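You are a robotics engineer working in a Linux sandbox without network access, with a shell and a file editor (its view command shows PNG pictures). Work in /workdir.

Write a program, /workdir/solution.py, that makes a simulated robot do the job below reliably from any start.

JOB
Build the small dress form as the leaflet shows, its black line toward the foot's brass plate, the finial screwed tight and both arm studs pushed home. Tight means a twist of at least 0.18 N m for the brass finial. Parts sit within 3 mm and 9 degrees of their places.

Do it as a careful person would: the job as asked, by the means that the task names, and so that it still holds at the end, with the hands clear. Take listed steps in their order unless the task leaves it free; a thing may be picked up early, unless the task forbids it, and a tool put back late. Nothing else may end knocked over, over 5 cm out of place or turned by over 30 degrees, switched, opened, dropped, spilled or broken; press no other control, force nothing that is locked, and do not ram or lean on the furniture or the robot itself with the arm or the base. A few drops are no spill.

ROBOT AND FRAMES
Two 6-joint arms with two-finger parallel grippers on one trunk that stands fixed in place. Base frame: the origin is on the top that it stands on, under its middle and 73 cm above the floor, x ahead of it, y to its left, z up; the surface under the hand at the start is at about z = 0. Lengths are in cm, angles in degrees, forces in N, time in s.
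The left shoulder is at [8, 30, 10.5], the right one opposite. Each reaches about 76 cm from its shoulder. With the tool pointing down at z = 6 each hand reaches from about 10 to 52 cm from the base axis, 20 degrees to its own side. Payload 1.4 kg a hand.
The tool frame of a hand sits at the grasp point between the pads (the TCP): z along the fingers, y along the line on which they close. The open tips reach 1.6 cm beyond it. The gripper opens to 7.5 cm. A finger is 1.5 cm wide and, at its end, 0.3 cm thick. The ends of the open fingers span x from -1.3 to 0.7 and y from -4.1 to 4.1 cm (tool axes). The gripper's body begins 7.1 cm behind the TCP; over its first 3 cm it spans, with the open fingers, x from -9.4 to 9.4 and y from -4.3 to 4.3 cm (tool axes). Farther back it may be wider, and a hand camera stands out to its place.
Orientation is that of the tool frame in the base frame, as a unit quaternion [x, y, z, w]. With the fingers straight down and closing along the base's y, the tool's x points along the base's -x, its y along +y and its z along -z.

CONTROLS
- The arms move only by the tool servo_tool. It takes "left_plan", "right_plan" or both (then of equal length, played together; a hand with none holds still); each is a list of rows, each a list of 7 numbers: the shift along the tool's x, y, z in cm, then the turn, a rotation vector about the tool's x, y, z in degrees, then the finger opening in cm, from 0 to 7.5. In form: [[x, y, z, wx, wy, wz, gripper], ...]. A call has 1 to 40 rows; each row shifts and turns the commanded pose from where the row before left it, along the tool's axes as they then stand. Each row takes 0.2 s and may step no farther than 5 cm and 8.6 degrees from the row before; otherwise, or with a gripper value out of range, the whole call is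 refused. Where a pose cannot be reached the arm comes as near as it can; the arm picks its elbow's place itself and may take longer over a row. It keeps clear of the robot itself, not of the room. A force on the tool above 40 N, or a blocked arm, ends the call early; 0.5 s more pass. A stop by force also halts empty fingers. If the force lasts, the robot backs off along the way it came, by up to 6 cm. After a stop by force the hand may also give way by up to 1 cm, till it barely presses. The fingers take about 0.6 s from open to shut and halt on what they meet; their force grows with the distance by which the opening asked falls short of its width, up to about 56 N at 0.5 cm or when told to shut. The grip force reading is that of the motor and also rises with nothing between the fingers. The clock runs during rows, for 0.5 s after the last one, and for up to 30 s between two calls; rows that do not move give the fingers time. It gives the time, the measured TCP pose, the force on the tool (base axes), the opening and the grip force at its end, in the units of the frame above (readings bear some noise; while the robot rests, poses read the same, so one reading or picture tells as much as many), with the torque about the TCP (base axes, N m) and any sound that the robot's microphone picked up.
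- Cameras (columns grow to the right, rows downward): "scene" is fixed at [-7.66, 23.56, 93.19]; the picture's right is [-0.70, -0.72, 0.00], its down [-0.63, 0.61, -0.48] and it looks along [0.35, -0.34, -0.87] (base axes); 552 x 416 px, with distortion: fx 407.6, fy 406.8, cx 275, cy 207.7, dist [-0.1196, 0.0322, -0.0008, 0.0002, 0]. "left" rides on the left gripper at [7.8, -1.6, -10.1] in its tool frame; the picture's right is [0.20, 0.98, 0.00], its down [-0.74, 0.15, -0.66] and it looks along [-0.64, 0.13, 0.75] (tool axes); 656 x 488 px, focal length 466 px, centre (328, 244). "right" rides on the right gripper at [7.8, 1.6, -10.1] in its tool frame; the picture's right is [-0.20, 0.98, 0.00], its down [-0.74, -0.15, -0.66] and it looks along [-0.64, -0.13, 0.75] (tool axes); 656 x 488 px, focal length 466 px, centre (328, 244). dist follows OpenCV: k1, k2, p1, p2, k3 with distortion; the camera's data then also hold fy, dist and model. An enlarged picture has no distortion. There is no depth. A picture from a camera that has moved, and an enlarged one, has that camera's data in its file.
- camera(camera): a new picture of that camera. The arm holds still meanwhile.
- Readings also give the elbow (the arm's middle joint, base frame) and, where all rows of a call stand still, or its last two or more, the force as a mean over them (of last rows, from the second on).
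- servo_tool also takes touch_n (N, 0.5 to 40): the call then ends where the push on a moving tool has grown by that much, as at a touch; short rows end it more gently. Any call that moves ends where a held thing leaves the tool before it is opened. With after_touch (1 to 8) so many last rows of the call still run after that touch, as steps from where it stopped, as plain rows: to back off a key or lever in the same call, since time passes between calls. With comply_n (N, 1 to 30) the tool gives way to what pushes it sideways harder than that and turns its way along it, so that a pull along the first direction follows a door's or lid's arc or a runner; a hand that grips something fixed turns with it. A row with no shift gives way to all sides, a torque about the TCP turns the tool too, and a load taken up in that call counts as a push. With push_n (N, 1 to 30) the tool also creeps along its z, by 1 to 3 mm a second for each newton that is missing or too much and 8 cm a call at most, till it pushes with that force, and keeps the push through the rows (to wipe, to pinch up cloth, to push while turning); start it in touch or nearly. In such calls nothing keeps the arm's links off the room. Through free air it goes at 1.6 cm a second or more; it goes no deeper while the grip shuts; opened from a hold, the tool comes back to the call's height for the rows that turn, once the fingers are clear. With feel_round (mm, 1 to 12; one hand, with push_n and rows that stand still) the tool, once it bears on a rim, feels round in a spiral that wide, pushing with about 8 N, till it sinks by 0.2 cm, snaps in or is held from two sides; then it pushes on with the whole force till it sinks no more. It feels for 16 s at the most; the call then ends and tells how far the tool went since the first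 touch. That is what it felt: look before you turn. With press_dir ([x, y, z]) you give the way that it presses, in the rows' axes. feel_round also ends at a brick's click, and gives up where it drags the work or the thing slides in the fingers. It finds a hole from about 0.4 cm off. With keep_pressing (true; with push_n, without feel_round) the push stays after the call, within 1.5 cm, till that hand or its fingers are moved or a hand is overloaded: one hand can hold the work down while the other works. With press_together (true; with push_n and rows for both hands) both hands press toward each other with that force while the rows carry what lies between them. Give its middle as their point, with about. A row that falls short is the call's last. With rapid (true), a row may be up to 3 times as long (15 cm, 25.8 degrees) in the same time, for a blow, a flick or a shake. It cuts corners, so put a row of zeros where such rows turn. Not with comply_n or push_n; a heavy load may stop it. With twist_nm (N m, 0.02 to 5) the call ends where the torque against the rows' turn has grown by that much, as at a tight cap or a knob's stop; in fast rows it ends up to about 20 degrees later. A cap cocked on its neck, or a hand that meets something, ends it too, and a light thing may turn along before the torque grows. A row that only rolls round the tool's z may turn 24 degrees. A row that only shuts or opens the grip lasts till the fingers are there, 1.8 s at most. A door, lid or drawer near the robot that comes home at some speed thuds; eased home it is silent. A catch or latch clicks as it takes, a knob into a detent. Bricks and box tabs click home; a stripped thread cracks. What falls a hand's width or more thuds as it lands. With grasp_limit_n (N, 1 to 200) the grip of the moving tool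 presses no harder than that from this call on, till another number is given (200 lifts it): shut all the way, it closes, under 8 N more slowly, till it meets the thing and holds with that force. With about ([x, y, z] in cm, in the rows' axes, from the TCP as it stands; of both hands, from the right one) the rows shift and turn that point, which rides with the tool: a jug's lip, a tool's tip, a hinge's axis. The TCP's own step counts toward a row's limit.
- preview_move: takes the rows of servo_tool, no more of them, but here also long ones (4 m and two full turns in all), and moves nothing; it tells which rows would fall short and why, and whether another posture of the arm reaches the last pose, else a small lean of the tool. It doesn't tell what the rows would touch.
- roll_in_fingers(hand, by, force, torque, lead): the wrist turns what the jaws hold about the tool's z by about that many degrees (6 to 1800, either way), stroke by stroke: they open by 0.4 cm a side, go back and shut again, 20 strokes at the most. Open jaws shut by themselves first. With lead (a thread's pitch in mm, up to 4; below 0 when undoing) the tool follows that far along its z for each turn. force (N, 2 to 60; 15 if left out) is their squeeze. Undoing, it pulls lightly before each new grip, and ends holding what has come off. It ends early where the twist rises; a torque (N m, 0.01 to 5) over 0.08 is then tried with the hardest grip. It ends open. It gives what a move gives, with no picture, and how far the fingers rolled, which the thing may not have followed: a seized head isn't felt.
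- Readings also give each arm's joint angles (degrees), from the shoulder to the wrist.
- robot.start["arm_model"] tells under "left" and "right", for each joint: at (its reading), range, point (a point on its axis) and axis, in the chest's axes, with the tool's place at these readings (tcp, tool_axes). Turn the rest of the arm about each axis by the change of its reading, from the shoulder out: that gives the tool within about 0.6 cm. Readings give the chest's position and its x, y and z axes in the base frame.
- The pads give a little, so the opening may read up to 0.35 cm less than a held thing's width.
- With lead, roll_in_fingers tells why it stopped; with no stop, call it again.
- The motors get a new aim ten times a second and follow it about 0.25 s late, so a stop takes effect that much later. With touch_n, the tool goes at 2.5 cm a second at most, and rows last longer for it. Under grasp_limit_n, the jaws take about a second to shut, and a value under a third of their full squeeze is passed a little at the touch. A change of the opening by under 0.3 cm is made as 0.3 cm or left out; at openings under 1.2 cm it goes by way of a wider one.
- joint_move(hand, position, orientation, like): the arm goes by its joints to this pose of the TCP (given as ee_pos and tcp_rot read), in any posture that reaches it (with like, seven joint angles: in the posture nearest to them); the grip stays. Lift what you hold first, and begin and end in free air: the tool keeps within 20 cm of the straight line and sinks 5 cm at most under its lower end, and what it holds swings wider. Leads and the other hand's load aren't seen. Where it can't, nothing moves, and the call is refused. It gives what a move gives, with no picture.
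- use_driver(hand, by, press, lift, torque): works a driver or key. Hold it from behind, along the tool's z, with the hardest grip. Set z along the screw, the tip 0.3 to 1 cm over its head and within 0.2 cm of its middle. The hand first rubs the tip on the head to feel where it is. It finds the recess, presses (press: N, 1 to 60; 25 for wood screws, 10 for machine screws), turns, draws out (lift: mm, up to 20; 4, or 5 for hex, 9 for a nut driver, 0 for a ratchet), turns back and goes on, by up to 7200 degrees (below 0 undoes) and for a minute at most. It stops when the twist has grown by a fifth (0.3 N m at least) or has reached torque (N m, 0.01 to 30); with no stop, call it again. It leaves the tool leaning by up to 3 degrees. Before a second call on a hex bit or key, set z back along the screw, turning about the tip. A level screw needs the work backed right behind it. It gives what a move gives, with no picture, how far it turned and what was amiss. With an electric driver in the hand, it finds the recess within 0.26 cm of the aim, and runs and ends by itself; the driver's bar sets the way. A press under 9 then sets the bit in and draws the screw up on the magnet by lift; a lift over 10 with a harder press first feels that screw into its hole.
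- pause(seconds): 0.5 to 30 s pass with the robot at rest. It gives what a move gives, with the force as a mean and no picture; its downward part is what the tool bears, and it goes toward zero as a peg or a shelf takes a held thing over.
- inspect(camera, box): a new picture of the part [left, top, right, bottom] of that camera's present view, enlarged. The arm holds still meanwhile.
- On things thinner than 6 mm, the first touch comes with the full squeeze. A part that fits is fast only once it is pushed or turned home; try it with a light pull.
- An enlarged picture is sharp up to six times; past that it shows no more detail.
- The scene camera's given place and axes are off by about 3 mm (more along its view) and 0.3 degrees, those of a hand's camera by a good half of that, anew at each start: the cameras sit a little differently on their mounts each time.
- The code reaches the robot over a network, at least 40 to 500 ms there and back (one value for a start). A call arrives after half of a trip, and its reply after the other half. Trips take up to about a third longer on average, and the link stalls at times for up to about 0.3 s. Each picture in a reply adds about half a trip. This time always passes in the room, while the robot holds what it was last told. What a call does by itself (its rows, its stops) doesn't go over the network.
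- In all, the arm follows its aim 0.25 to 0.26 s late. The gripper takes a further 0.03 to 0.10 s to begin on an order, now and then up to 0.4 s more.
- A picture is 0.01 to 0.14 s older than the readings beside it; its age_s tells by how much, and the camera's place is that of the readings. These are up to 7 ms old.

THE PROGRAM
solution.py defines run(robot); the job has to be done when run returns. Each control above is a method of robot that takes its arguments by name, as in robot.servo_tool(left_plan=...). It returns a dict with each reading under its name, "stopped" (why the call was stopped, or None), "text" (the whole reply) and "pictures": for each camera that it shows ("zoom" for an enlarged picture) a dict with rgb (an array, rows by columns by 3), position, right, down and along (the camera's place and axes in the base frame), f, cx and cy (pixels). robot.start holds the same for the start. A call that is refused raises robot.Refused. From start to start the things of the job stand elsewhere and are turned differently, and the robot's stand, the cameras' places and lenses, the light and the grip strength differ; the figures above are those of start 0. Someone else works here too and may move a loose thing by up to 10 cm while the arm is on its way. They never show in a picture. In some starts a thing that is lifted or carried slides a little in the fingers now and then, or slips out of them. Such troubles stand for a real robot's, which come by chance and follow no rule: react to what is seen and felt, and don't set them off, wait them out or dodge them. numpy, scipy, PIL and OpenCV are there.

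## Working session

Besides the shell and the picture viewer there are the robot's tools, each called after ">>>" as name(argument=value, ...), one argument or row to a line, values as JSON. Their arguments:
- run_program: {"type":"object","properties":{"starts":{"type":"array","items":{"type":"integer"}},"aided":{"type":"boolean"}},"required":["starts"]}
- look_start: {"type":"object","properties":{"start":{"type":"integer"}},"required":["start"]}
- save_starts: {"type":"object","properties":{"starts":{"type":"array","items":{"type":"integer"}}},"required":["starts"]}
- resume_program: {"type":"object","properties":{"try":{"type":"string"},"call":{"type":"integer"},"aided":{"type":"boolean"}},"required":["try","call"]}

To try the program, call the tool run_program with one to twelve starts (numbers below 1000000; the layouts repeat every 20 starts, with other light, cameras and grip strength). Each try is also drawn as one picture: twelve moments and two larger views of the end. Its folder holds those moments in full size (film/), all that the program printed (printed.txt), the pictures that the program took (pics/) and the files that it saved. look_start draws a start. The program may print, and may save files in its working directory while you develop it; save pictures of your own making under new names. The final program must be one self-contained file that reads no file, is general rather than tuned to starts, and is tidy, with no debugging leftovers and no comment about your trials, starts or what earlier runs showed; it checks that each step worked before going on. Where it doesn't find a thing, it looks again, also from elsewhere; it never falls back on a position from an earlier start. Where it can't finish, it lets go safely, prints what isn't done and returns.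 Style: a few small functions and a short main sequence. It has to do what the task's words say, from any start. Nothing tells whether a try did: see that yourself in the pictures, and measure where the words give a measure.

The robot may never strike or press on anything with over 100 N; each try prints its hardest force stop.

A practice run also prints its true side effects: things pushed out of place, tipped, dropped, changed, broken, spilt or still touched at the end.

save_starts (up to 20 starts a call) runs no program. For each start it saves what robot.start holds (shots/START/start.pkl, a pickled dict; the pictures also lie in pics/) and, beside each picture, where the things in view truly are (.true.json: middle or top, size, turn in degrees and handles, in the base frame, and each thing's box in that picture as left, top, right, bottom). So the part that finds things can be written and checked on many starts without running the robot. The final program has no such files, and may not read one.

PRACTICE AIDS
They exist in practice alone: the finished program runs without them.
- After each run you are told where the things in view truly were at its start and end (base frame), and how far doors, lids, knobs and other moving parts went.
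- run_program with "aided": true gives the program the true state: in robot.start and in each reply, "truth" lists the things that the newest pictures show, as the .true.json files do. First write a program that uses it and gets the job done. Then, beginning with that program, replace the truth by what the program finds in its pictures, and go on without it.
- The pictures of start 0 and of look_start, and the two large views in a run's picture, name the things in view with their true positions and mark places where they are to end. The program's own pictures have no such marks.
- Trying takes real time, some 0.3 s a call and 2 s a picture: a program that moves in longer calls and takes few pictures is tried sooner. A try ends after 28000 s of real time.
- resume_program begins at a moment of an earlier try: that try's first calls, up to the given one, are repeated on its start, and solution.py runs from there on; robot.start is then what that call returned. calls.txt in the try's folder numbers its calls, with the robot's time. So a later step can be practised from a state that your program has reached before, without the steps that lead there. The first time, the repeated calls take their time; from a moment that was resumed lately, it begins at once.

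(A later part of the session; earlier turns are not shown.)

```bash
cd /workdir && cat src/main.py
```

```text
# ---------------------------------------------------------------- the building site

@contextmanager
def supposing(cell, foot, without=()):
    """For planning: the form stands finished on this foot, and only the given loose parts are gone from the table."""
    real = dict(cell.places)
    cell.places.update({"foot": foot, **{name: foot @ up(SEATS[name]) for name in ("column", *without)}})
    try:
        yield
    finally:
        cell.places.clear()
        cell.places.update(real)


def site_costs(cell, foot):
    """How awkward the steps of the job would be, one after the other, with the foot at this place."""
    racked = cell.places["column"] @ symmetries("column")
    with supposing(cell, foot, LOOSE):
        holes = stud_holes(cell).values()
        yield sum(best_presser(arm, hole).cost for arm, hole in zip(cell.arms, holes))
        for name in ("shoulder", "hem plate", "stem", "finial"):
            yield min((grip.cost for grip in build_grips(cell, name, foot, False)), default=np.inf)
        yield min((grip_cost(grip, "column", racked).min() for grip in build_grips(cell, "column", foot, False)),
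                  default=np.inf)
        yield sum(min(grip.cost for grip in starting_grips(cell, hole)) for hole in holes)
        yield sum(taking_cost(cell, name) - 1 for name in STUDS)
        yield 40 / max(len(orbit_of(arm, cell.places["finial"])) + 0.1 for arm in cell.arms)
        yield 3 * min(grip.cost for grip in build_grips(cell, "shoulder", foot))
    ends = apply(foot, [(0, 0, 1), (0, 0, 27)])
    hidden = near_sight_lines(cell.scene.eye, ends, MAST[:, :3], MAST[:, 3] + 2).any(0) | ~cell.scene.frames(ends, 20)
    yield 3 * hidden.any()


def in_the_way(cell, name, site, spots):
    """For each spot of a loose part, infinite if it is on the site or could not be taken beside the form."""
    near = np.linalg.norm((spots - site)[:, :2, 3], axis=1) - BLOCKS[name][0][2] - 6.8
    with supposing(cell, site, [other for other in LOOSE if SEATS[other] < SEATS[name]]):
        costs = taking_costs(cell, name, spots)
    return np.where((near > 1.2) & (costs < 4), 0, np.inf)


def choose_site(cell):
    """The place for the foot at which both arms get at the form best, with few parts to be cleared away."""
    foot, options = cell.places["foot"], []
    moving = np.array([taking_cost(cell, name) for name in LOOSE]).clip(max=8)
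    grid = np.mgrid[18:43:2, -14:15:2, 60:121:6].reshape(3, -1).T
    for x, y, heading in grid[np.abs((grid - (26, 0, 90)) / (1, 1, 4)).sum(1).argsort()]:
        site = upright((x, y, 0), heading + 180 * (abs(wrap(heading - heading_of(foot))) > 90))
        if free_space(cell.places, site[:3, 3], ("foot", *LOOSE)) > 8.2:
            crowd = np.array([free_space({name: cell.places[name]}, site[:3, 3]) for name in LOOSE])
            total = 0.5 * moving[crowd < 9].sum() + 0.2 * (crowd < 12).sum()
            for cost in site_costs(cell, site):
                total += cost
                if total > min((option[0] for option in options), default=1e3):
                    break
            else:
                options.append((total, site))
    if not options:
        raise OutOfReach("there is no place where the arms can build the form")
    dev_log("site", options[-1][0], options[-1][1][:2, 3], heading_of(options[-1][1]), quiet=True)  #dev
    return options[-1][1]


def astray(place, most_shift, most_angle, spots):
    shift, angle = gap(place, spots)
    return np.where((shift < most_shift) & (angle < most_angle), 0, np.inf)


def place_foot(cell):
    site = choose_site(cell)
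    for name in LOOSE:
        place = cell.places[name]
        if in_the_way(cell, name, site, place[None])[0] and (gap(site, place)[0] < 20 or taking_cost(cell, name) < np.inf):
            bring(cell, name, lambda spots: in_the_way(cell, name, site, spots) + (16 - gap(site, spots)[0]).clip(0) / 6)
    bring(cell, "foot", partial(astray, site, 1.2, 4), [site])


def return_holder(cell):
    targets = cell.holder_place @ upright(RANDOM.uniform(-1.2, 1.2, (30, 3)), RANDOM.uniform(-7, 7, 30))
    bring(cell, "holder", partial(astray, cell.holder_place, 3.2, 18), targets)


# ---------------------------------------------------------------- the finished form

MOST_LEAN = 1.8


def lean_in(view, places, doubt):
    """How far a view shows the finial beside the foot's axis, if it shows both; doubt is that of its camera's pose."""
    view, foot, top = copy(view), places["foot"], places["neck plate"]
    base = fit([view], MESHES["foot"], nearby(view, foot), 2.5, (1, 1, doubt, 0.5 + doubt, 0.5 + doubt, 3), ("foot", "column"))
    view.camera = (foot @ inv(base.pose) if doubt > 0.1 else pose((foot - base.pose)[:3, 3])) @ view.camera
    mesh = joined({name: inv(top) @ at for name, at in crown(places).items()})
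    found = fit([view], mesh, [top], 2.5, (1, 1, doubt, 0.5, 0.5, 3), (*crown(places), "column"))
    lean = (found.pose - top)[:3, 3] * [1, 1, 0]
    dev_fit(view, "neck plate", found, mesh, (*crown(places), "column"))  #dev
    dev_log("lean", NF[0], base.score, base.seen, found.score, found.seen, lean, rotvec(inv(foot) @ base.pose), quiet=True)  #dev
    if min(base.score, found.score) > 0.3 and min(base.seen, found.seen) > 0.35 and np.linalg.norm(lean) < MOST_LEAN + doubt:
        return lean


def lean_from_above(cell):
    points = apply(cell.places["foot"], [(0, 0, 27), (5, 0, 1), (-5, 0, 1), (0, 5, 1), (0, -5, 1)])
    if unit(cell.scene.eye - points[0])[2] > 0.35:
        for arm in cell.arms:
            stand_aside(arm, cell.scene.eye, points)
        return lean_in(cell.overview(points[:3]), cell.places, 0.02)


def lean_from_sides(cell):
    """The lean by views of the hands' cameras from different sides, each trusted across its line of sight."""
    ends, ways, leans = apply(cell.places["foot"], [(0, 0, 28), (0, 0, -3)]), np.zeros((0, 3)), []
    for _ in range(5):
        arm = vantage(cell.arms, "foot", ends, lambda sights: 5 * np.square(np.cross(sights, [0, 0, 1]) @ ways.T).sum(1))
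        view = arm and arm.look()
        lean = lean_in(view, cell.places, 1.0) if arm else None
        if lean is not None:
            ways = np.vstack([ways, unit(np.cross(ends[0] - view.eye, [0, 0, 1]))])
            leans.append(lean @ ways[-1])
            dev_log("across", ways[-1], leans[-1], quiet=True)  #dev
        if np.linalg.matrix_rank(ways.T @ ways, 0.45) == 2:
            break
    return np.linalg.pinv(ways, 0.3) @ leans if leans else None


def straighten(cell):
    """The column has play in the foot and can stay leaning; stand it upright by the finial."""
    for attempt in range(5):
        leans = [lean for lean in (lean_from_sides(cell), lean_from_above(cell)) if lean is not None]
        if not leans:
            return print("Cannot see whether the form stands quite upright.")
        lean, finial = np.average(leans, 0, (2, 1)[:len(leans)]), cell.places["finial"]
        dev_log("LEANS", leans)  #dev
        if np.linalg.norm(lean) < 0.32 + 0.05 * attempt:
            return
        arm, grasps = go_to_finial(cell)
        axis, grasp = sweep_back(arm, finial, grasps), grasps[len(grasps) // 2]
        arm.go(*[(axis @ grasp, 0, 1) for grasp in grasps[:len(grasps) // 2]])
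        arm.settle(up(0.5) @ axis @ grasp, axis @ grasp, 0.2)
        arm.jaws(0, 15)
        goal = pose(-lean) @ arm.tool
        for _ in range(2):
            arm.go((goal, 0, 6))
            arm.trim()
        arm.jaws(3.2)
        arm.jaws(5.5)
        arm.go((backed(arm.aim, 4), 0, 4))
    raise Trouble("the form does not stay upright")


# ---------------------------------------------------------------- the whole job

def keep_track(cell):
    """Notice the loose things at whose places the scene camera shows bare table."""
    view = View(cell.robot.camera(camera="scene")["pictures"]["scene"], cell.blocked)
    for name in ("holder", *LOOSE):
        if name in cell.places and cell.places[name][2, 3] < 0.6:
            _, y, a, b, _, _, top = BLOCKS[name][0]
            inside, around = (apply(cell.places[name], ring(z, share * a, share * b, 2) + [0, y, 0])
                              for z, share in ((top, 0.7), (0, 2.2)))
            inside, around = inside[view.shows(inside, (name,))], around[view.shows(around)]
            if min(len(inside), len(around)) > 12:
                tints = [np.median(tint(sample(view.rgb, view.project(points))), 0) for points in (inside, around)]
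                if np.linalg.norm((tints[0] - tints[1]) / TINT_SPREAD) < 0.5:
                    dev_log("gone", name, tints[0] - tints[1])  #dev
                    find_again(cell, name)


def put_aside(cell, arm):
    """Set the load down at the easiest free spot, the right way up if that can be done; the column is laid flat."""
    name, grip = arm.held, Grip(arm, inv(arm.hold), opening_for(arm.held), 0)
    for pitch in PITCHES[name][1:] if name == "column" else (*PITCHES[name], 35, 125):
        spots = free_spots(cell, name, pitch, 1000)
        costs = putting_cost(grip, name, spots) + gap(arm.tool, spots)[0] / 50
        if costs.min(initial=np.inf) < np.inf:
            if pitch:
                cell.fallen.add(name)
            return set_down(grip, spots[costs.argmin()])
    raise OutOfReach(f"no place to put the {name} down")


def come_clear(arm):
    """After a mishap, draw the hand back from whatever it stands at; a threaded load goes up off the column."""
    arm.anchor()
    if arm.held in SEATS:
        x, y, z = (inv(arm.places["foot"]) @ arm.tool @ arm.hold)[:3, 3]
        top = 4 if np.hypot(x, y) > 3 or arm.held == "column" else 27.5
        arm.go((up(max(top + 1 - z, 0)) @ arm.aim, 0, int(2 * (top - z))))
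    elif arm.room(arm.q[None])[0] < 1:
        if not arm.held and arm.width > 0.5:
            arm.jaws(arm.width + 1.5)
        ways = np.array([backed(arm.aim, 4), up(4) @ arm.aim, up(2) @ backed(arm.aim, 3)])
        if arm.held in STUDS and arm.aim[2, 3] > 15:
            ways = (arm.aim @ arm.hold @ up(3) @ inv(arm.hold))[None]
        q, reach = arm.joints(ways)
        with suppress(OutOfReach):
            arm.go((ways[np.argmax(arm.room(q) + reach.clip(max=0))], 0, 6))


def note_drop(cell, arm):
    """Take note of a load that has left the fingers; returns it in a list if it has to be looked for."""
    name, load, foot = arm.held, arm.tool @ arm.hold, cell.places.get("foot")
    arm.held, arm.weight = None, 0.0
    if name in SEATS and name != "finial":
        x, y, z = (inv(foot) @ load)[:3, 3]
        if np.hypot(x, y) < 1.5 and z < (2.8 if name == "column" else 24.8):
            cell.places[name] = foot @ up(SEATS[name])
            return []
    put(cell.places, arm.load, settled(name, load))
    cell.fallen.add(name)
    return [name]


def recover(cell, trouble):
    """Free the hands and find what has been lost, so that the step can begin anew."""
    lost = [trouble.name] if isinstance(trouble, Lost) else []
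    for arm in cell.arms:
        if arm.held:
            arm.jaws(0)
        if arm.held and arm.width < 0.5:
            lost = [name for name in lost if name != arm.held] + note_drop(cell, arm)
        come_clear(arm)
    for arm in cell.arms:
        if arm.held and (arm.held != "column" or isinstance(trouble, OutOfReach) and arm.leeway > 0.25):
            lost = [name for name in lost if name != arm.held]
            check_hold(arm)
            put_aside(cell, arm)
    for name in dict.fromkeys(lost):
        if name == "column" and name in cell.places and len(company(cell.places, name)) == 1:
            find_column(cell)
        elif name in cell.places:
            find_again(cell, name)


def persist(cell, step, *names):
    """Carry out a step. After a mishap put things in order and begin it again; for lack of room, with smaller margins."""
    trouble, leeway, patience = None, 0.0, 8
    while patience > 0:
        cell.left.leeway = cell.right.leeway = leeway
        try:
            if trouble:
                recover(cell, trouble)
            keep_track(cell)
            for name in sorted(cell.fallen - {"column"}):
                stand_up(cell, name)
            return step(cell, *names)
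        except Exception as error:
            trouble, leeway = error, min(leeway + 0.25 * isinstance(error, OutOfReach), 1)
            patience -= 3 if isinstance(error, Missing) else 1
            dev_trouble(cell, trouble)  #dev
    raise Trouble(str(trouble))


def withdraw(cell):
    """Put down whatever the hands hold and fold the arms back."""
    with suppress(Trouble):
        for arm in cell.arms:
            come_clear(arm)
            if arm.held:
                put_aside(cell, arm)
    for arm in cell.arms:
        with suppress(Trouble):
            rest(arm)


STEPS = {
    "find the parts": (survey,),
    "place the foot": (place_foot,),
    "set the column": (set_column,),
    **{f"thread the {name}": (thread, name) for name in list(SEATS)[1:-1]},
    "start the finial": (start_finial,),
    "tighten the finial": (tighten_finial,),
    **{f"push {name} home": (fit_stud, name) for name in STUDS},
    "leave the holder at its place": (return_holder,),
    "stand the form upright": (straighten,),
}


def run(robot):
    cell, todo = Cell(robot), dict(STEPS)
    cell = start(robot); todo = {k: v for k, v in todo.items() if k not in cell.__dict__.setdefault("done", [])}  #dev
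    try:
        for title, step in list(todo.items()):
            persist(cell, *step)
            del todo[title]
            cell.done.append(title); checkpoint(cell, "%02d" % len(cell.done))  #dev
        print("The dress form is built.")
    except Trouble as trouble:
        print(f"Stopped: {trouble}. Not done: {', '.join(todo)}.")
    withdraw(cell)
    dev_end(cell)  #dev
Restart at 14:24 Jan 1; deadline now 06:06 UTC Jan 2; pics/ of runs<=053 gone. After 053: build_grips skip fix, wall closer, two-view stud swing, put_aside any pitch
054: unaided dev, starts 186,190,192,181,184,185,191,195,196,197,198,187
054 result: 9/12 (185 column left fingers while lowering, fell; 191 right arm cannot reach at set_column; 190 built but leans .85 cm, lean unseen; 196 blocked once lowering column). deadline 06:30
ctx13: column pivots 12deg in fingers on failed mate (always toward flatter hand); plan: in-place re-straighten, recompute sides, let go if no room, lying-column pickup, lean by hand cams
```

```bash
cd /workdir && ls runs | tail -15 && grep -n -E "hole|caught|miss|stands|TROUBLE|trouble|site|LEAN" runs/065_start230/log.txt | cut -c1-260 | tail -60
```

```text
064_start3
064_start5
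064_start8
065_start220
065_start222
065_start224
065_start226
065_start227
065_start229
065_start230
065_start231
065_start232
065_start233
065_start235
065_start239
40:missing []
60:site 12.55 [30. 14.] 120.00
81:TROUBLE 1 171 266.80 the foot is not where it was < place_foot bring take close_on locate
85:site 11.07 [30. 14.] 120.00
652:  tri 222 hole 0.91 0.86 [-0.31  0.73 -0.14  0.15  0.07 -0.02]
657:hole [-0.02  0.22 -0.36] ([(-5.77, 0.13, -0.2, 102)], [30.0, 13.8, 21.4], 0)
658:caught [-0.09 -0.03] ([(-4.83, -0.01, -0.3, 93)], [29.9, 14.5, 21.4], 2)
665:miss [0.37 0.22]
668:  tri 229 hole 0.88 1.00 [ 1.    0.42 -0.57 -0.6  -0.33 -1.21]
669:  tri 230 hole 0.89 1.00 [ 0.62 -0.23 -0.25 -0.41 -0.23 -0.72]
672:  tri 231 hole 0.48 1.00 [ 0.74  0.85 -0.12  0.5   0.29  0.23]
674:  tri 233 hole 0.54 1.00 [ 0.75  0.93 -0.16  0.46  0.27  0.41]
701:stands out 237 stud 1 0.87 [ 0.07 -0.   -0.04] ([(-3.84, 0.14, -0.4, 90)], [30.4, 14.1, 21.4], 2)
752:  tri 256 hole 0.93 1.00 [ 0.09 -0.12 -0.01 -0.   -0.   -0.  ]
755:hole [ 0.17 -0.77 -0.07] ([(-3.84, 0.14, -0.4, 90), (6.65, 0.32, -0.3, 110)], [30.4, 14.1, 21.4], 2)
756:caught [-0.85  0.53] ([(-3.71, 0.11, -0.5, 92), (5.45, 0.75, 0.2, 95)], [30.9, 13.5, 21.4], 3)
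761:  tri 261 hole 0.94 1.00 [ 0.35 -0.49  0.01  0.02  0.01  0.04]
764:hole [ 0.04 -0.98 -0.61] ([(-3.8, 0.16, -0.5, 92), (7.0, 0.46, -0.3, 108)], [30.9, 13.6, 21.4], 3)
765:caught [-0.99  0.75] ([(-3.75, 0.25, -0.5, 92), (5.49, 0.62, -0.2, 94)], [31.0, 13.6, 21.4], 3)
773:  tri 266 hole 0.94 1.00 [ 0.45 -0.59  0.03  0.03  0.01 -0.01]
776:hole [ 0.07 -1.1  -0.7 ] ([(-3.75, 0.25, -0.5, 92), (7.01, 0.69, -0.4, 113), (7.1, 0.64, -0.4, 113)], [31.0, 13.6, 21.4], 3)
777:caught [-0.83  0.78] ([(-3.75, 0.25, -0.5, 92), (5.77, 0.92, -0.4, 99)], [31.0, 13.6, 21.4], 3)
782:  tri 270 hole 0.94 1.00 [ 0.53 -0.67  0.07  0.02  0.02 -0.08]
784:hole [ 0.13 -0.92 -0.67] ([(-3.75, 0.25, -0.5, 92), (7.33, 0.85, -0.4, 113)], [31.0, 13.6, 21.4], 3)
785:caught [-0.71  0.65] ([(-3.75, 0.25, -0.5, 92), (5.9, 0.96, -0.5, 99), (5.9, 0.96, -0.4, 99)], [31.0, 13.6, 21.4], 3)
794:  tri 276 hole 0.94 1.00 [ 0.48 -0.65  0.08  0.06  0.02 -0.03]
797:hole [ 0.09 -1.16 -0.68] ([(-3.75, 0.25, -0.5, 92), (7.04, 0.33, -0.3, 106)], [31.0, 13.6, 21.4], 3)
798:caught [-0.76  0.86] ([(-3.75, 0.18, -0.5, 92), (5.52, 0.58, -0.1, 93)], [31.0, 13.6, 21.4], 3)
803:  tri 281 hole 0.94 1.00 [ 0.39 -0.53  0.    0.01  0.01  0.01]
806:hole [ 0.06 -1.1  -0.61] ([(-3.75, 0.18, -0.5, 92), (7.12, 0.4, -0.3, 106)], [31.0, 13.6, 21.4], 3)
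807:caught [-0.95  0.74] ([(-3.76, 0.12, -0.5, 92), (5.55, 0.76, -0.2, 92)], [31.1, 13.6, 21.4], 3)
815:  tri 286 hole 0.88 1.00 [ 0.54 -0.74  0.04  0.09  0.04  0.06]
816:TROUBLE 2 2319 2879.60 the left arm cannot reach along that line < fit_stud start_stud go course
820:TROUBLE 3 2334 2901.00 left arm: stopped in row 4 (left hand): the held thing left the tool; the commanded pose is now the measured one < recover put_aside set_down go play
897:TROUBLE 4 2461 3261.10 cannot find the stud 2 < recover find_again
900:TROUBLE 5 2475 3304.20 the stud 2 is not where it was < stand_up look_over
970:TROUBLE 6 2611 3690.00 cannot find the stud 2 < recover find_again
```

```bash
cd /workdir && grep -h "stands out" runs/05[1-9]*/log.txt runs/06*/log.txt | cut -c1-200 | awk '{print}' | tail -110 | cut -c1-120
```

```text
stands out 232 stud 1 0.87 [ 0.02  0.19 -0.05] ([(3.79, 0.05, -0.4, 90)], [29.9, 1.5, 21.4], 0)
stands out 267 stud 2 0.85 [-0.04 -0.05 -0.04] ([(-3.83, 0.14, -0.4, 90)], [29.9, 1.5, 21.4], 0)
stands out 255 stud 1 0.72 [ 0.05  0.16 -0.02] ([(3.88, 0.21, -0.4, 90)], [17.7, -2.3, 21.4], 0)
stands out 290 stud 2 0.83 [ 0.08  0.09 -0.11] ([(-3.76, 0.13, -0.4, 90), (3.81, 0.09, -0.4, 90)], [18.2, -2.5, 21.4], 2
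stands out 243 stud 1 0.76 [-0.04  0.14 -0.05] ([(-3.81, 0.1, -0.4, 91)], [19.9, 1.7, 21.4], 0)
stands out 274 stud 2 0.81 [0.06 0.12 0.51] ([(-3.8, 0.07, -0.4, 90), (4.32, 0.1, -0.4, 92)], [19.9, 1.7, 21.4], 0)
stands out 286 stud 2 0.80 [ 0.01  0.06 -0.11] ([(-3.8, 0.13, -0.3, 90), (3.83, 0.17, -0.4, 91)], [19.8, 1.7, 21.4], 0)
stands out 226 stud 1 0.65 [ 0.03 -0.29  0.64] ([(4.58, 0.26, -0.4, 94)], [28.9, -3.1, 21.4], 0)
stands out 236 stud 1 0.84 [ 0.05 -0.1  -0.12] ([(3.86, 0.16, -0.4, 90)], [28.9, -3.1, 21.4], 0)
stands out 266 stud 2 0.66 [-0.1  -0.11  0.75] ([(-4.53, 0.13, -0.4, 96), (3.86, 0.16, -0.4, 90)], [28.9, -3.1, 21.4], 0
stands out 278 stud 2 0.62 [-0.   -0.36  0.19] ([(-4.03, 0.13, -0.4, 92), (3.76, 0.11, -0.4, 90)], [29.0, -3.2, 21.4], 0
stands out 251 stud 1 0.70 [ 0.05 -0.24 -0.03] ([(3.82, 0.21, -0.4, 90)], [17.9, -2.8, 21.4], 0)
stands out 282 stud 2 0.82 [ 0.1  -0.35  0.01] ([(-3.75, 0.21, -0.3, 90), (3.82, 0.14, -0.4, 91)], [17.9, -2.8, 21.4], 0
stands out 222 stud 1 0.59 [0.12 0.14 0.1 ] ([(-4.0, 0.14, -0.4, 92)], [22.3, -2.3, 21.4], 0)
stands out 254 stud 2 0.80 [-0.01  0.01  0.21] ([(-3.93, 0.12, -0.4, 91), (4.08, 0.12, -0.4, 93)], [22.3, -2.3, 21.4], 0
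stands out 266 stud 2 0.88 [ 0.04 -0.15 -0.06] ([(-3.86, 0.17, -0.3, 90), (3.78, 0.12, -0.4, 90)], [22.3, -2.3, 21.4], 0
stands out 223 stud 1 0.81 [0.02 0.11 0.01] ([(3.86, 0.17, -0.4, 90)], [27.8, 1.9, 21.4], 1)
stands out 267 stud 2 0.88 [ 0.04 -0.04 -0.02] ([(-3.73, 0.16, -0.3, 90), (3.88, 0.08, -0.4, 90)], [28.3, 1.8, 21.4], 0)
stands out 243 stud 1 0.76 [-0.11  0.27  0.61] ([(-4.56, 0.25, -0.5, 96)], [27.3, 2.0, 21.4], 0)
stands out 253 stud 1 0.75 [-0.06  0.09  0.27] ([(-4.22, 0.21, -0.4, 94)], [27.3, 1.9, 21.4], 0)
stands out 263 stud 1 0.67 [-0.02  0.12  0.12] ([(-4.03, 0.15, -0.4, 93)], [27.3, 2.0, 21.4], 0)
stands out 298 stud 2 0.85 [ 0.08 -0.07 -0.06] ([(-3.83, 0.17, -0.4, 92), (3.8, 0.13, -0.4, 90)], [27.3, 2.0, 21.4], 0)
stands out 232 stud 1 0.88 [-0.01  0.03 -0.04] ([(-3.83, 0.08, -0.3, 90)], [25.9, 2.1, 21.4], 0)
stands out 271 stud 2 0.89 [ 0.04 -0.02 -0.03] ([(3.76, 0.22, -0.4, 90)], [25.9, 2.1, 21.4], 0)
stands out 232 stud 1 0.82 [ 0.04  0.08 -0.02] ([(-3.72, 0.15, -0.4, 90)], [31.5, 12.6, 21.4], 0)
stands out 275 stud 2 0.82 [-0.    0.11  0.07] ([(-3.8, 0.2, -0.4, 90), (3.8, 0.16, -0.4, 90)], [31.5, 12.6, 21.4], 0)
stands out 242 stud 1 0.82 [-0.02 -0.11 -0.06] None
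stands out 276 stud 2 0.71 [-0.05  0.    0.65] None
stands out 288 stud 2 0.80 [0.05 0.03 0.05] None
stands out 244 stud 1 0.81 [0.04 0.09 0.06] None
stands out 278 stud 2 0.86 [ 0.07 -0.01 -0.02] None
stands out 242 stud 1 0.85 [ 0.03 -0.03 -0.01] None
stands out 273 stud 2 0.85 [ 0.04 -0.06  0.01] None
stands out 245 stud 1 0.84 [ 0.04 -0.08 -0.08] None
stands out 280 stud 2 0.72 [ 0.04  0.13 -0.  ] None
stands out 238 stud 1 0.87 [ 0.06 -0.16 -0.03] None
stands out 272 stud 2 0.79 [ 0.09  0.06 -0.01] None
stands out 244 stud 1 0.88 [ 0.05  0.01 -0.06] None
stands out 278 stud 2 0.89 [ 0.09 -0.1  -0.01] None
stands out 250 stud 1 0.86 [-0.02 -0.1  -0.02] None
stands out 297 stud 2 0.90 [ 0.04 -0.18 -0.05] None
stands out 226 stud 1 0.86 [ 0.02 -0.09 -0.01] None
stands out 261 stud 2 0.83 [ 0.08 -0.14 -0.05] None
stands out 233 stud 1 0.89 [ 0.04  0.01 -0.01] None
stands out 266 stud 2 0.83 [ 0.02 -0.08  0.02] None
stands out 310 stud 1 0.90 [ 0.04  0.09 -0.08] None
stands out 344 stud 2 0.86 [ 0.   -0.03  0.01] None
stands out 281 stud 1 0.58 [ 0.11 -0.12  0.09] None
stands out 312 stud 2 0.86 [ 0.05 -0.08 -0.03] None
stands out 230 stud 1 0.76 [ 0.07  0.01 -0.09] None
stands out 265 stud 2 0.85 [ 0.02 -0.06  0.03] None
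stands out 222 stud 1 0.79 [ 0.04 -0.17 -0.05] None
stands out 253 stud 2 0.85 [0.05 0.05 0.04] None
stands out 251 stud 1 0.76 [-0.01  0.06  0.06] None
stands out 282 stud 2 0.80 [ 0.02  0.02 -0.01] None
stands out 256 stud 1 0.85 [-0.05 -0.11  0.02] None
stands out 301 stud 2 0.31 [ 0.07 -1.02  0.17] None
stands out 346 stud 2 0.83 [ 0.05 -0.04  0.11] None
stands out 223 stud 1 0.78 [ 0.03 -0.24 -0.06] None
stands out 256 stud 2 0.74 [-0.05  0.12  0.32] None
stands out 268 stud 2 0.80 [ 0.05 -0.08 -0.08] None
stands out 249 stud 1 0.83 [0.01 0.08 0.03] None
stands out 280 stud 2 0.69 [-0.09  0.06  0.67] None
stands out 292 stud 2 0.83 [0.04 0.01 0.01] None
stands out 256 stud 1 0.72 [ 0.04 -0.17 -0.02] None
stands out 291 stud 2 0.81 [ 0.1  -0.03 -0.06] None
stands out 236 stud 1 0.77 [-0.02  0.15  0.06] None
stands out 276 stud 2 0.59 [-0.03 -0.12  0.81] None
stands out 288 stud 2 0.79 [-0.   -0.14  0.03] None
stands out 252 stud 1 0.83 [-0.05  0.02  0.03] None
stands out 283 stud 2 0.82 [ 0.09  0.05 -0.04] None
stands out 244 stud 1 0.80 [0.04 0.13 0.08] None
stands out 279 stud 2 0.79 [ 0.04 -0.05 -0.05] None
stands out 243 stud 1 0.62 [ 0.01 -0.22  0.01] None
stands out 279 stud 2 0.81 [ 0.07 -0.13 -0.03] None
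stands out 283 stud 1 0.78 [-0.   -0.12 -0.05] None
stands out 321 stud 2 0.81 [-0.    0.18 -0.06] None
stands out 234 stud 1 0.61 [-0.   -0.03  0.13] None
stands out 269 stud 2 0.90 [ 0.03  0.19 -0.04] None
stands out 226 stud 1 0.85 [ 0.04 -0.02  0.03] None
stands out 264 stud 2 0.86 [ 0.02 -0.03  0.01] None
stands out 238 stud 1 0.89 [ 0.02  0.04 -0.06] None
stands out 273 stud 1 0.75 [-0.01 -0.1   0.18] None
stands out 283 stud 1 0.79 [-0.04  0.    0.15] None
stands out 321 stud 2 0.83 [ 0.08 -0.34 -0.08] None
stands out 228 stud 1 0.85 [ 0.07  0.16 -0.02] None
stands out 263 stud 2 0.88 [ 0.07 -0.16 -0.05] None
stands out 235 stud 1 0.84 [ 0.18 -0.12 -0.04] None
stands out 270 stud 2 0.84 [-0.01  0.06 -0.1 ] None
stands out 237 stud 1 0.92 [-0.01 -0.15 -0.08] ([(3.73, 0.16, -0.5, 91)], [24.9, -3.0, 21.4], 2)
stands out 272 stud 2 0.82 [ 0.05 -0.2   0.1 ] ([(-3.76, 0.15, -0.4, 90), (3.83, 0.14, -0.4, 90)], [25.4, -2.4, 21.4], 0
stands out 253 stud 1 0.86 [-0.03 -0.13 -0.05] ([(3.81, 0.1, -0.4, 90)], [20.4, 1.7, 21.4], 0)
stands out 284 stud 2 0.86 [-0.01 -0.   -0.04] ([(-3.84, 0.13, -0.4, 90)], [20.4, 1.7, 21.4], 0)
stands out 299 stud 1 0.86 [ 0.04 -0.2  -0.09] ([(-3.84, 0.2, -0.4, 90)], [20.9, 1.4, 21.4], 2)
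stands out 330 stud 2 0.77 [ 0.07  0.07 -0.16] ([(-3.84, 0.2, -0.4, 91), (3.83, 0.21, -0.3, 90)], [21.0, 1.4, 21.4], 2)
stands out 248 stud 1 0.77 [ 0.01 -0.    0.04] ([(-3.83, 0.08, -0.4, 90)], [26.4, 0.2, 21.4], 0)
stands out 284 stud 2 0.79 [ 0.06 -0.21  0.01] ([(3.78, 0.12, -0.4, 90)], [26.4, 0.2, 21.4], 0)
stands out 237 stud 1 0.87 [ 0.07 -0.   -0.04] ([(-3.84, 0.14, -0.4, 90)], [30.4, 14.1, 21.4], 2)
stands out 230 stud 1 0.35 [ 0.13 -0.64  0.  ] ([], [22.3, 0.2, 21.4], 0)
stands out 285 stud 2 0.74 [ 0.08 -0.26  0.07] ([(-3.91, 0.18, -0.4, 92)], [22.3, 0.2, 21.4], 0)
stands out 229 stud 1 0.81 [-0.02 -0.11 -0.03] ([(3.88, 0.2, -0.4, 90)], [25.7, -2.2, 21.4], 0)
stands out 276 stud 2 0.80 [ 0.06  0.02 -0.07] ([(-3.73, 0.02, -0.4, 90), (3.86, 0.16, -0.4, 90)], [26.6, -2.1, 21.4], 2
stands out 244 stud 1 0.70 [ 0.03 -0.21 -0.05] ([(3.9, 0.25, -0.3, 90)], [19.6, -2.1, 21.4], 0)
stands out 275 stud 2 0.85 [ 0.01 -0.06 -0.01] ([(-3.79, 0.16, -0.4, 90), (3.78, 0.25, -0.4, 90)], [19.6, -2.2, 21.4], 0
stands out 255 stud 1 0.87 [ 0.05  0.05 -0.05] ([(-3.81, 0.11, -0.4, 90)], [26.4, 2.0, 21.4], 0)
stands out 285 stud 2 0.83 [ 0.   -0.15  0.06] ([(-3.81, 0.04, -0.4, 90), (3.76, 0.15, -0.4, 90)], [25.8, 2.2, 21.4], 2)
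```

```bash
cd /workdir && for d in runs/05[1-9]* runs/06*; do if [ -f $d/log.txt ] && grep -q "^hole" $d/log.txt; then echo -n "$(basename $d): "; grep -E "^(hole|miss|stands out|caught|TROUBLE.*stud)" $d/log.txt | awk '{ if ($1=="hole") printf "h"; else if ($1=="miss") printf "m"; else if ($1=="caught") printf "c"; else if ($1=="stands") printf "S "; else printf "T"} END {print ""}'; fi; done
```

```text
051_start54: ThcmcmcmS hcmS 
051_start58: ThchcmS hcmcmS 
051_start63: ThcccmS hcmS S 
051_start71: ThcmS S hccmS S 
051_start75: ThcmS hccmS 
051_start76: ThcmS hcmS S 
051_start77: ThccmS hchchcmS 
051_start84: ThccmS S S hcmS 
051_start85: ThccmccmS ThcmcmS 
051_start90: ThcmS hcmS 
053_start160: ThcmS hcmS S 
053_start162: ThcmS hcmS 
053_start163: ThccmS hcmS 
053_start167: ThcmS hcmS 
053_start168: ThcmS hcmS 
053_start169: ThcmS hcmS 
053_start170: ThcmS ThcmcmcmcmS 
053_start172: ThchchchchchchchcThchchchchchchchcTTTTTTT
053_start173: ThccmS ThcmS 
053_start174: ThcmcmcmS hcmS 
053_start179: ThcmS hchcmS 
054_start181: ThcmS hcmS 
054_start184: ThcmS hcmS 
054_start186: ThcccmS hccmS 
054_start187: ThcmcmS hcmS 
054_start190: ThcmS hcmcmS TThchcmS 
054_start192: ThcmS hcmccmS S 
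054_start195: ThcmS hcmS S 
054_start196: ThcmS hcmS 
054_start197: ThcmchcmS hcmcmS S 
054_start198: ThcmS hcmS 
063_start200: ThchcmS hcmS 
063_start201: ThccmS hcmTS 
063_start203: ThccmcmS hccmS 
063_start205: ThcmS hcmS 
063_start208: ThcmS hcmcmS 
063_start210: ThcmS TTThcmcmcmcThccmTThchchchchchchchcThchchchchchchchcT
063_start211: ThcThcccmS S hcccmS 
063_start213: ThcmTTTTT
063_start214: ThcmS hcmS 
063_start216: ThcmS hcmS 
065_start222: ThcmccmS hcmS 
065_start226: ThccmS hcmS 
065_start227: ThccccThcmS hcmS 
065_start229: ThcmS hcmS 
065_start230: ThcmS hchchchchchcTTTT
065_start231: ThcccmcmS hcmcmTTTS 
065_start233: ThcmS hchchcmS 
065_start235: ThcmcmS hcmS 
065_start239: ThcmS hcmS 
```

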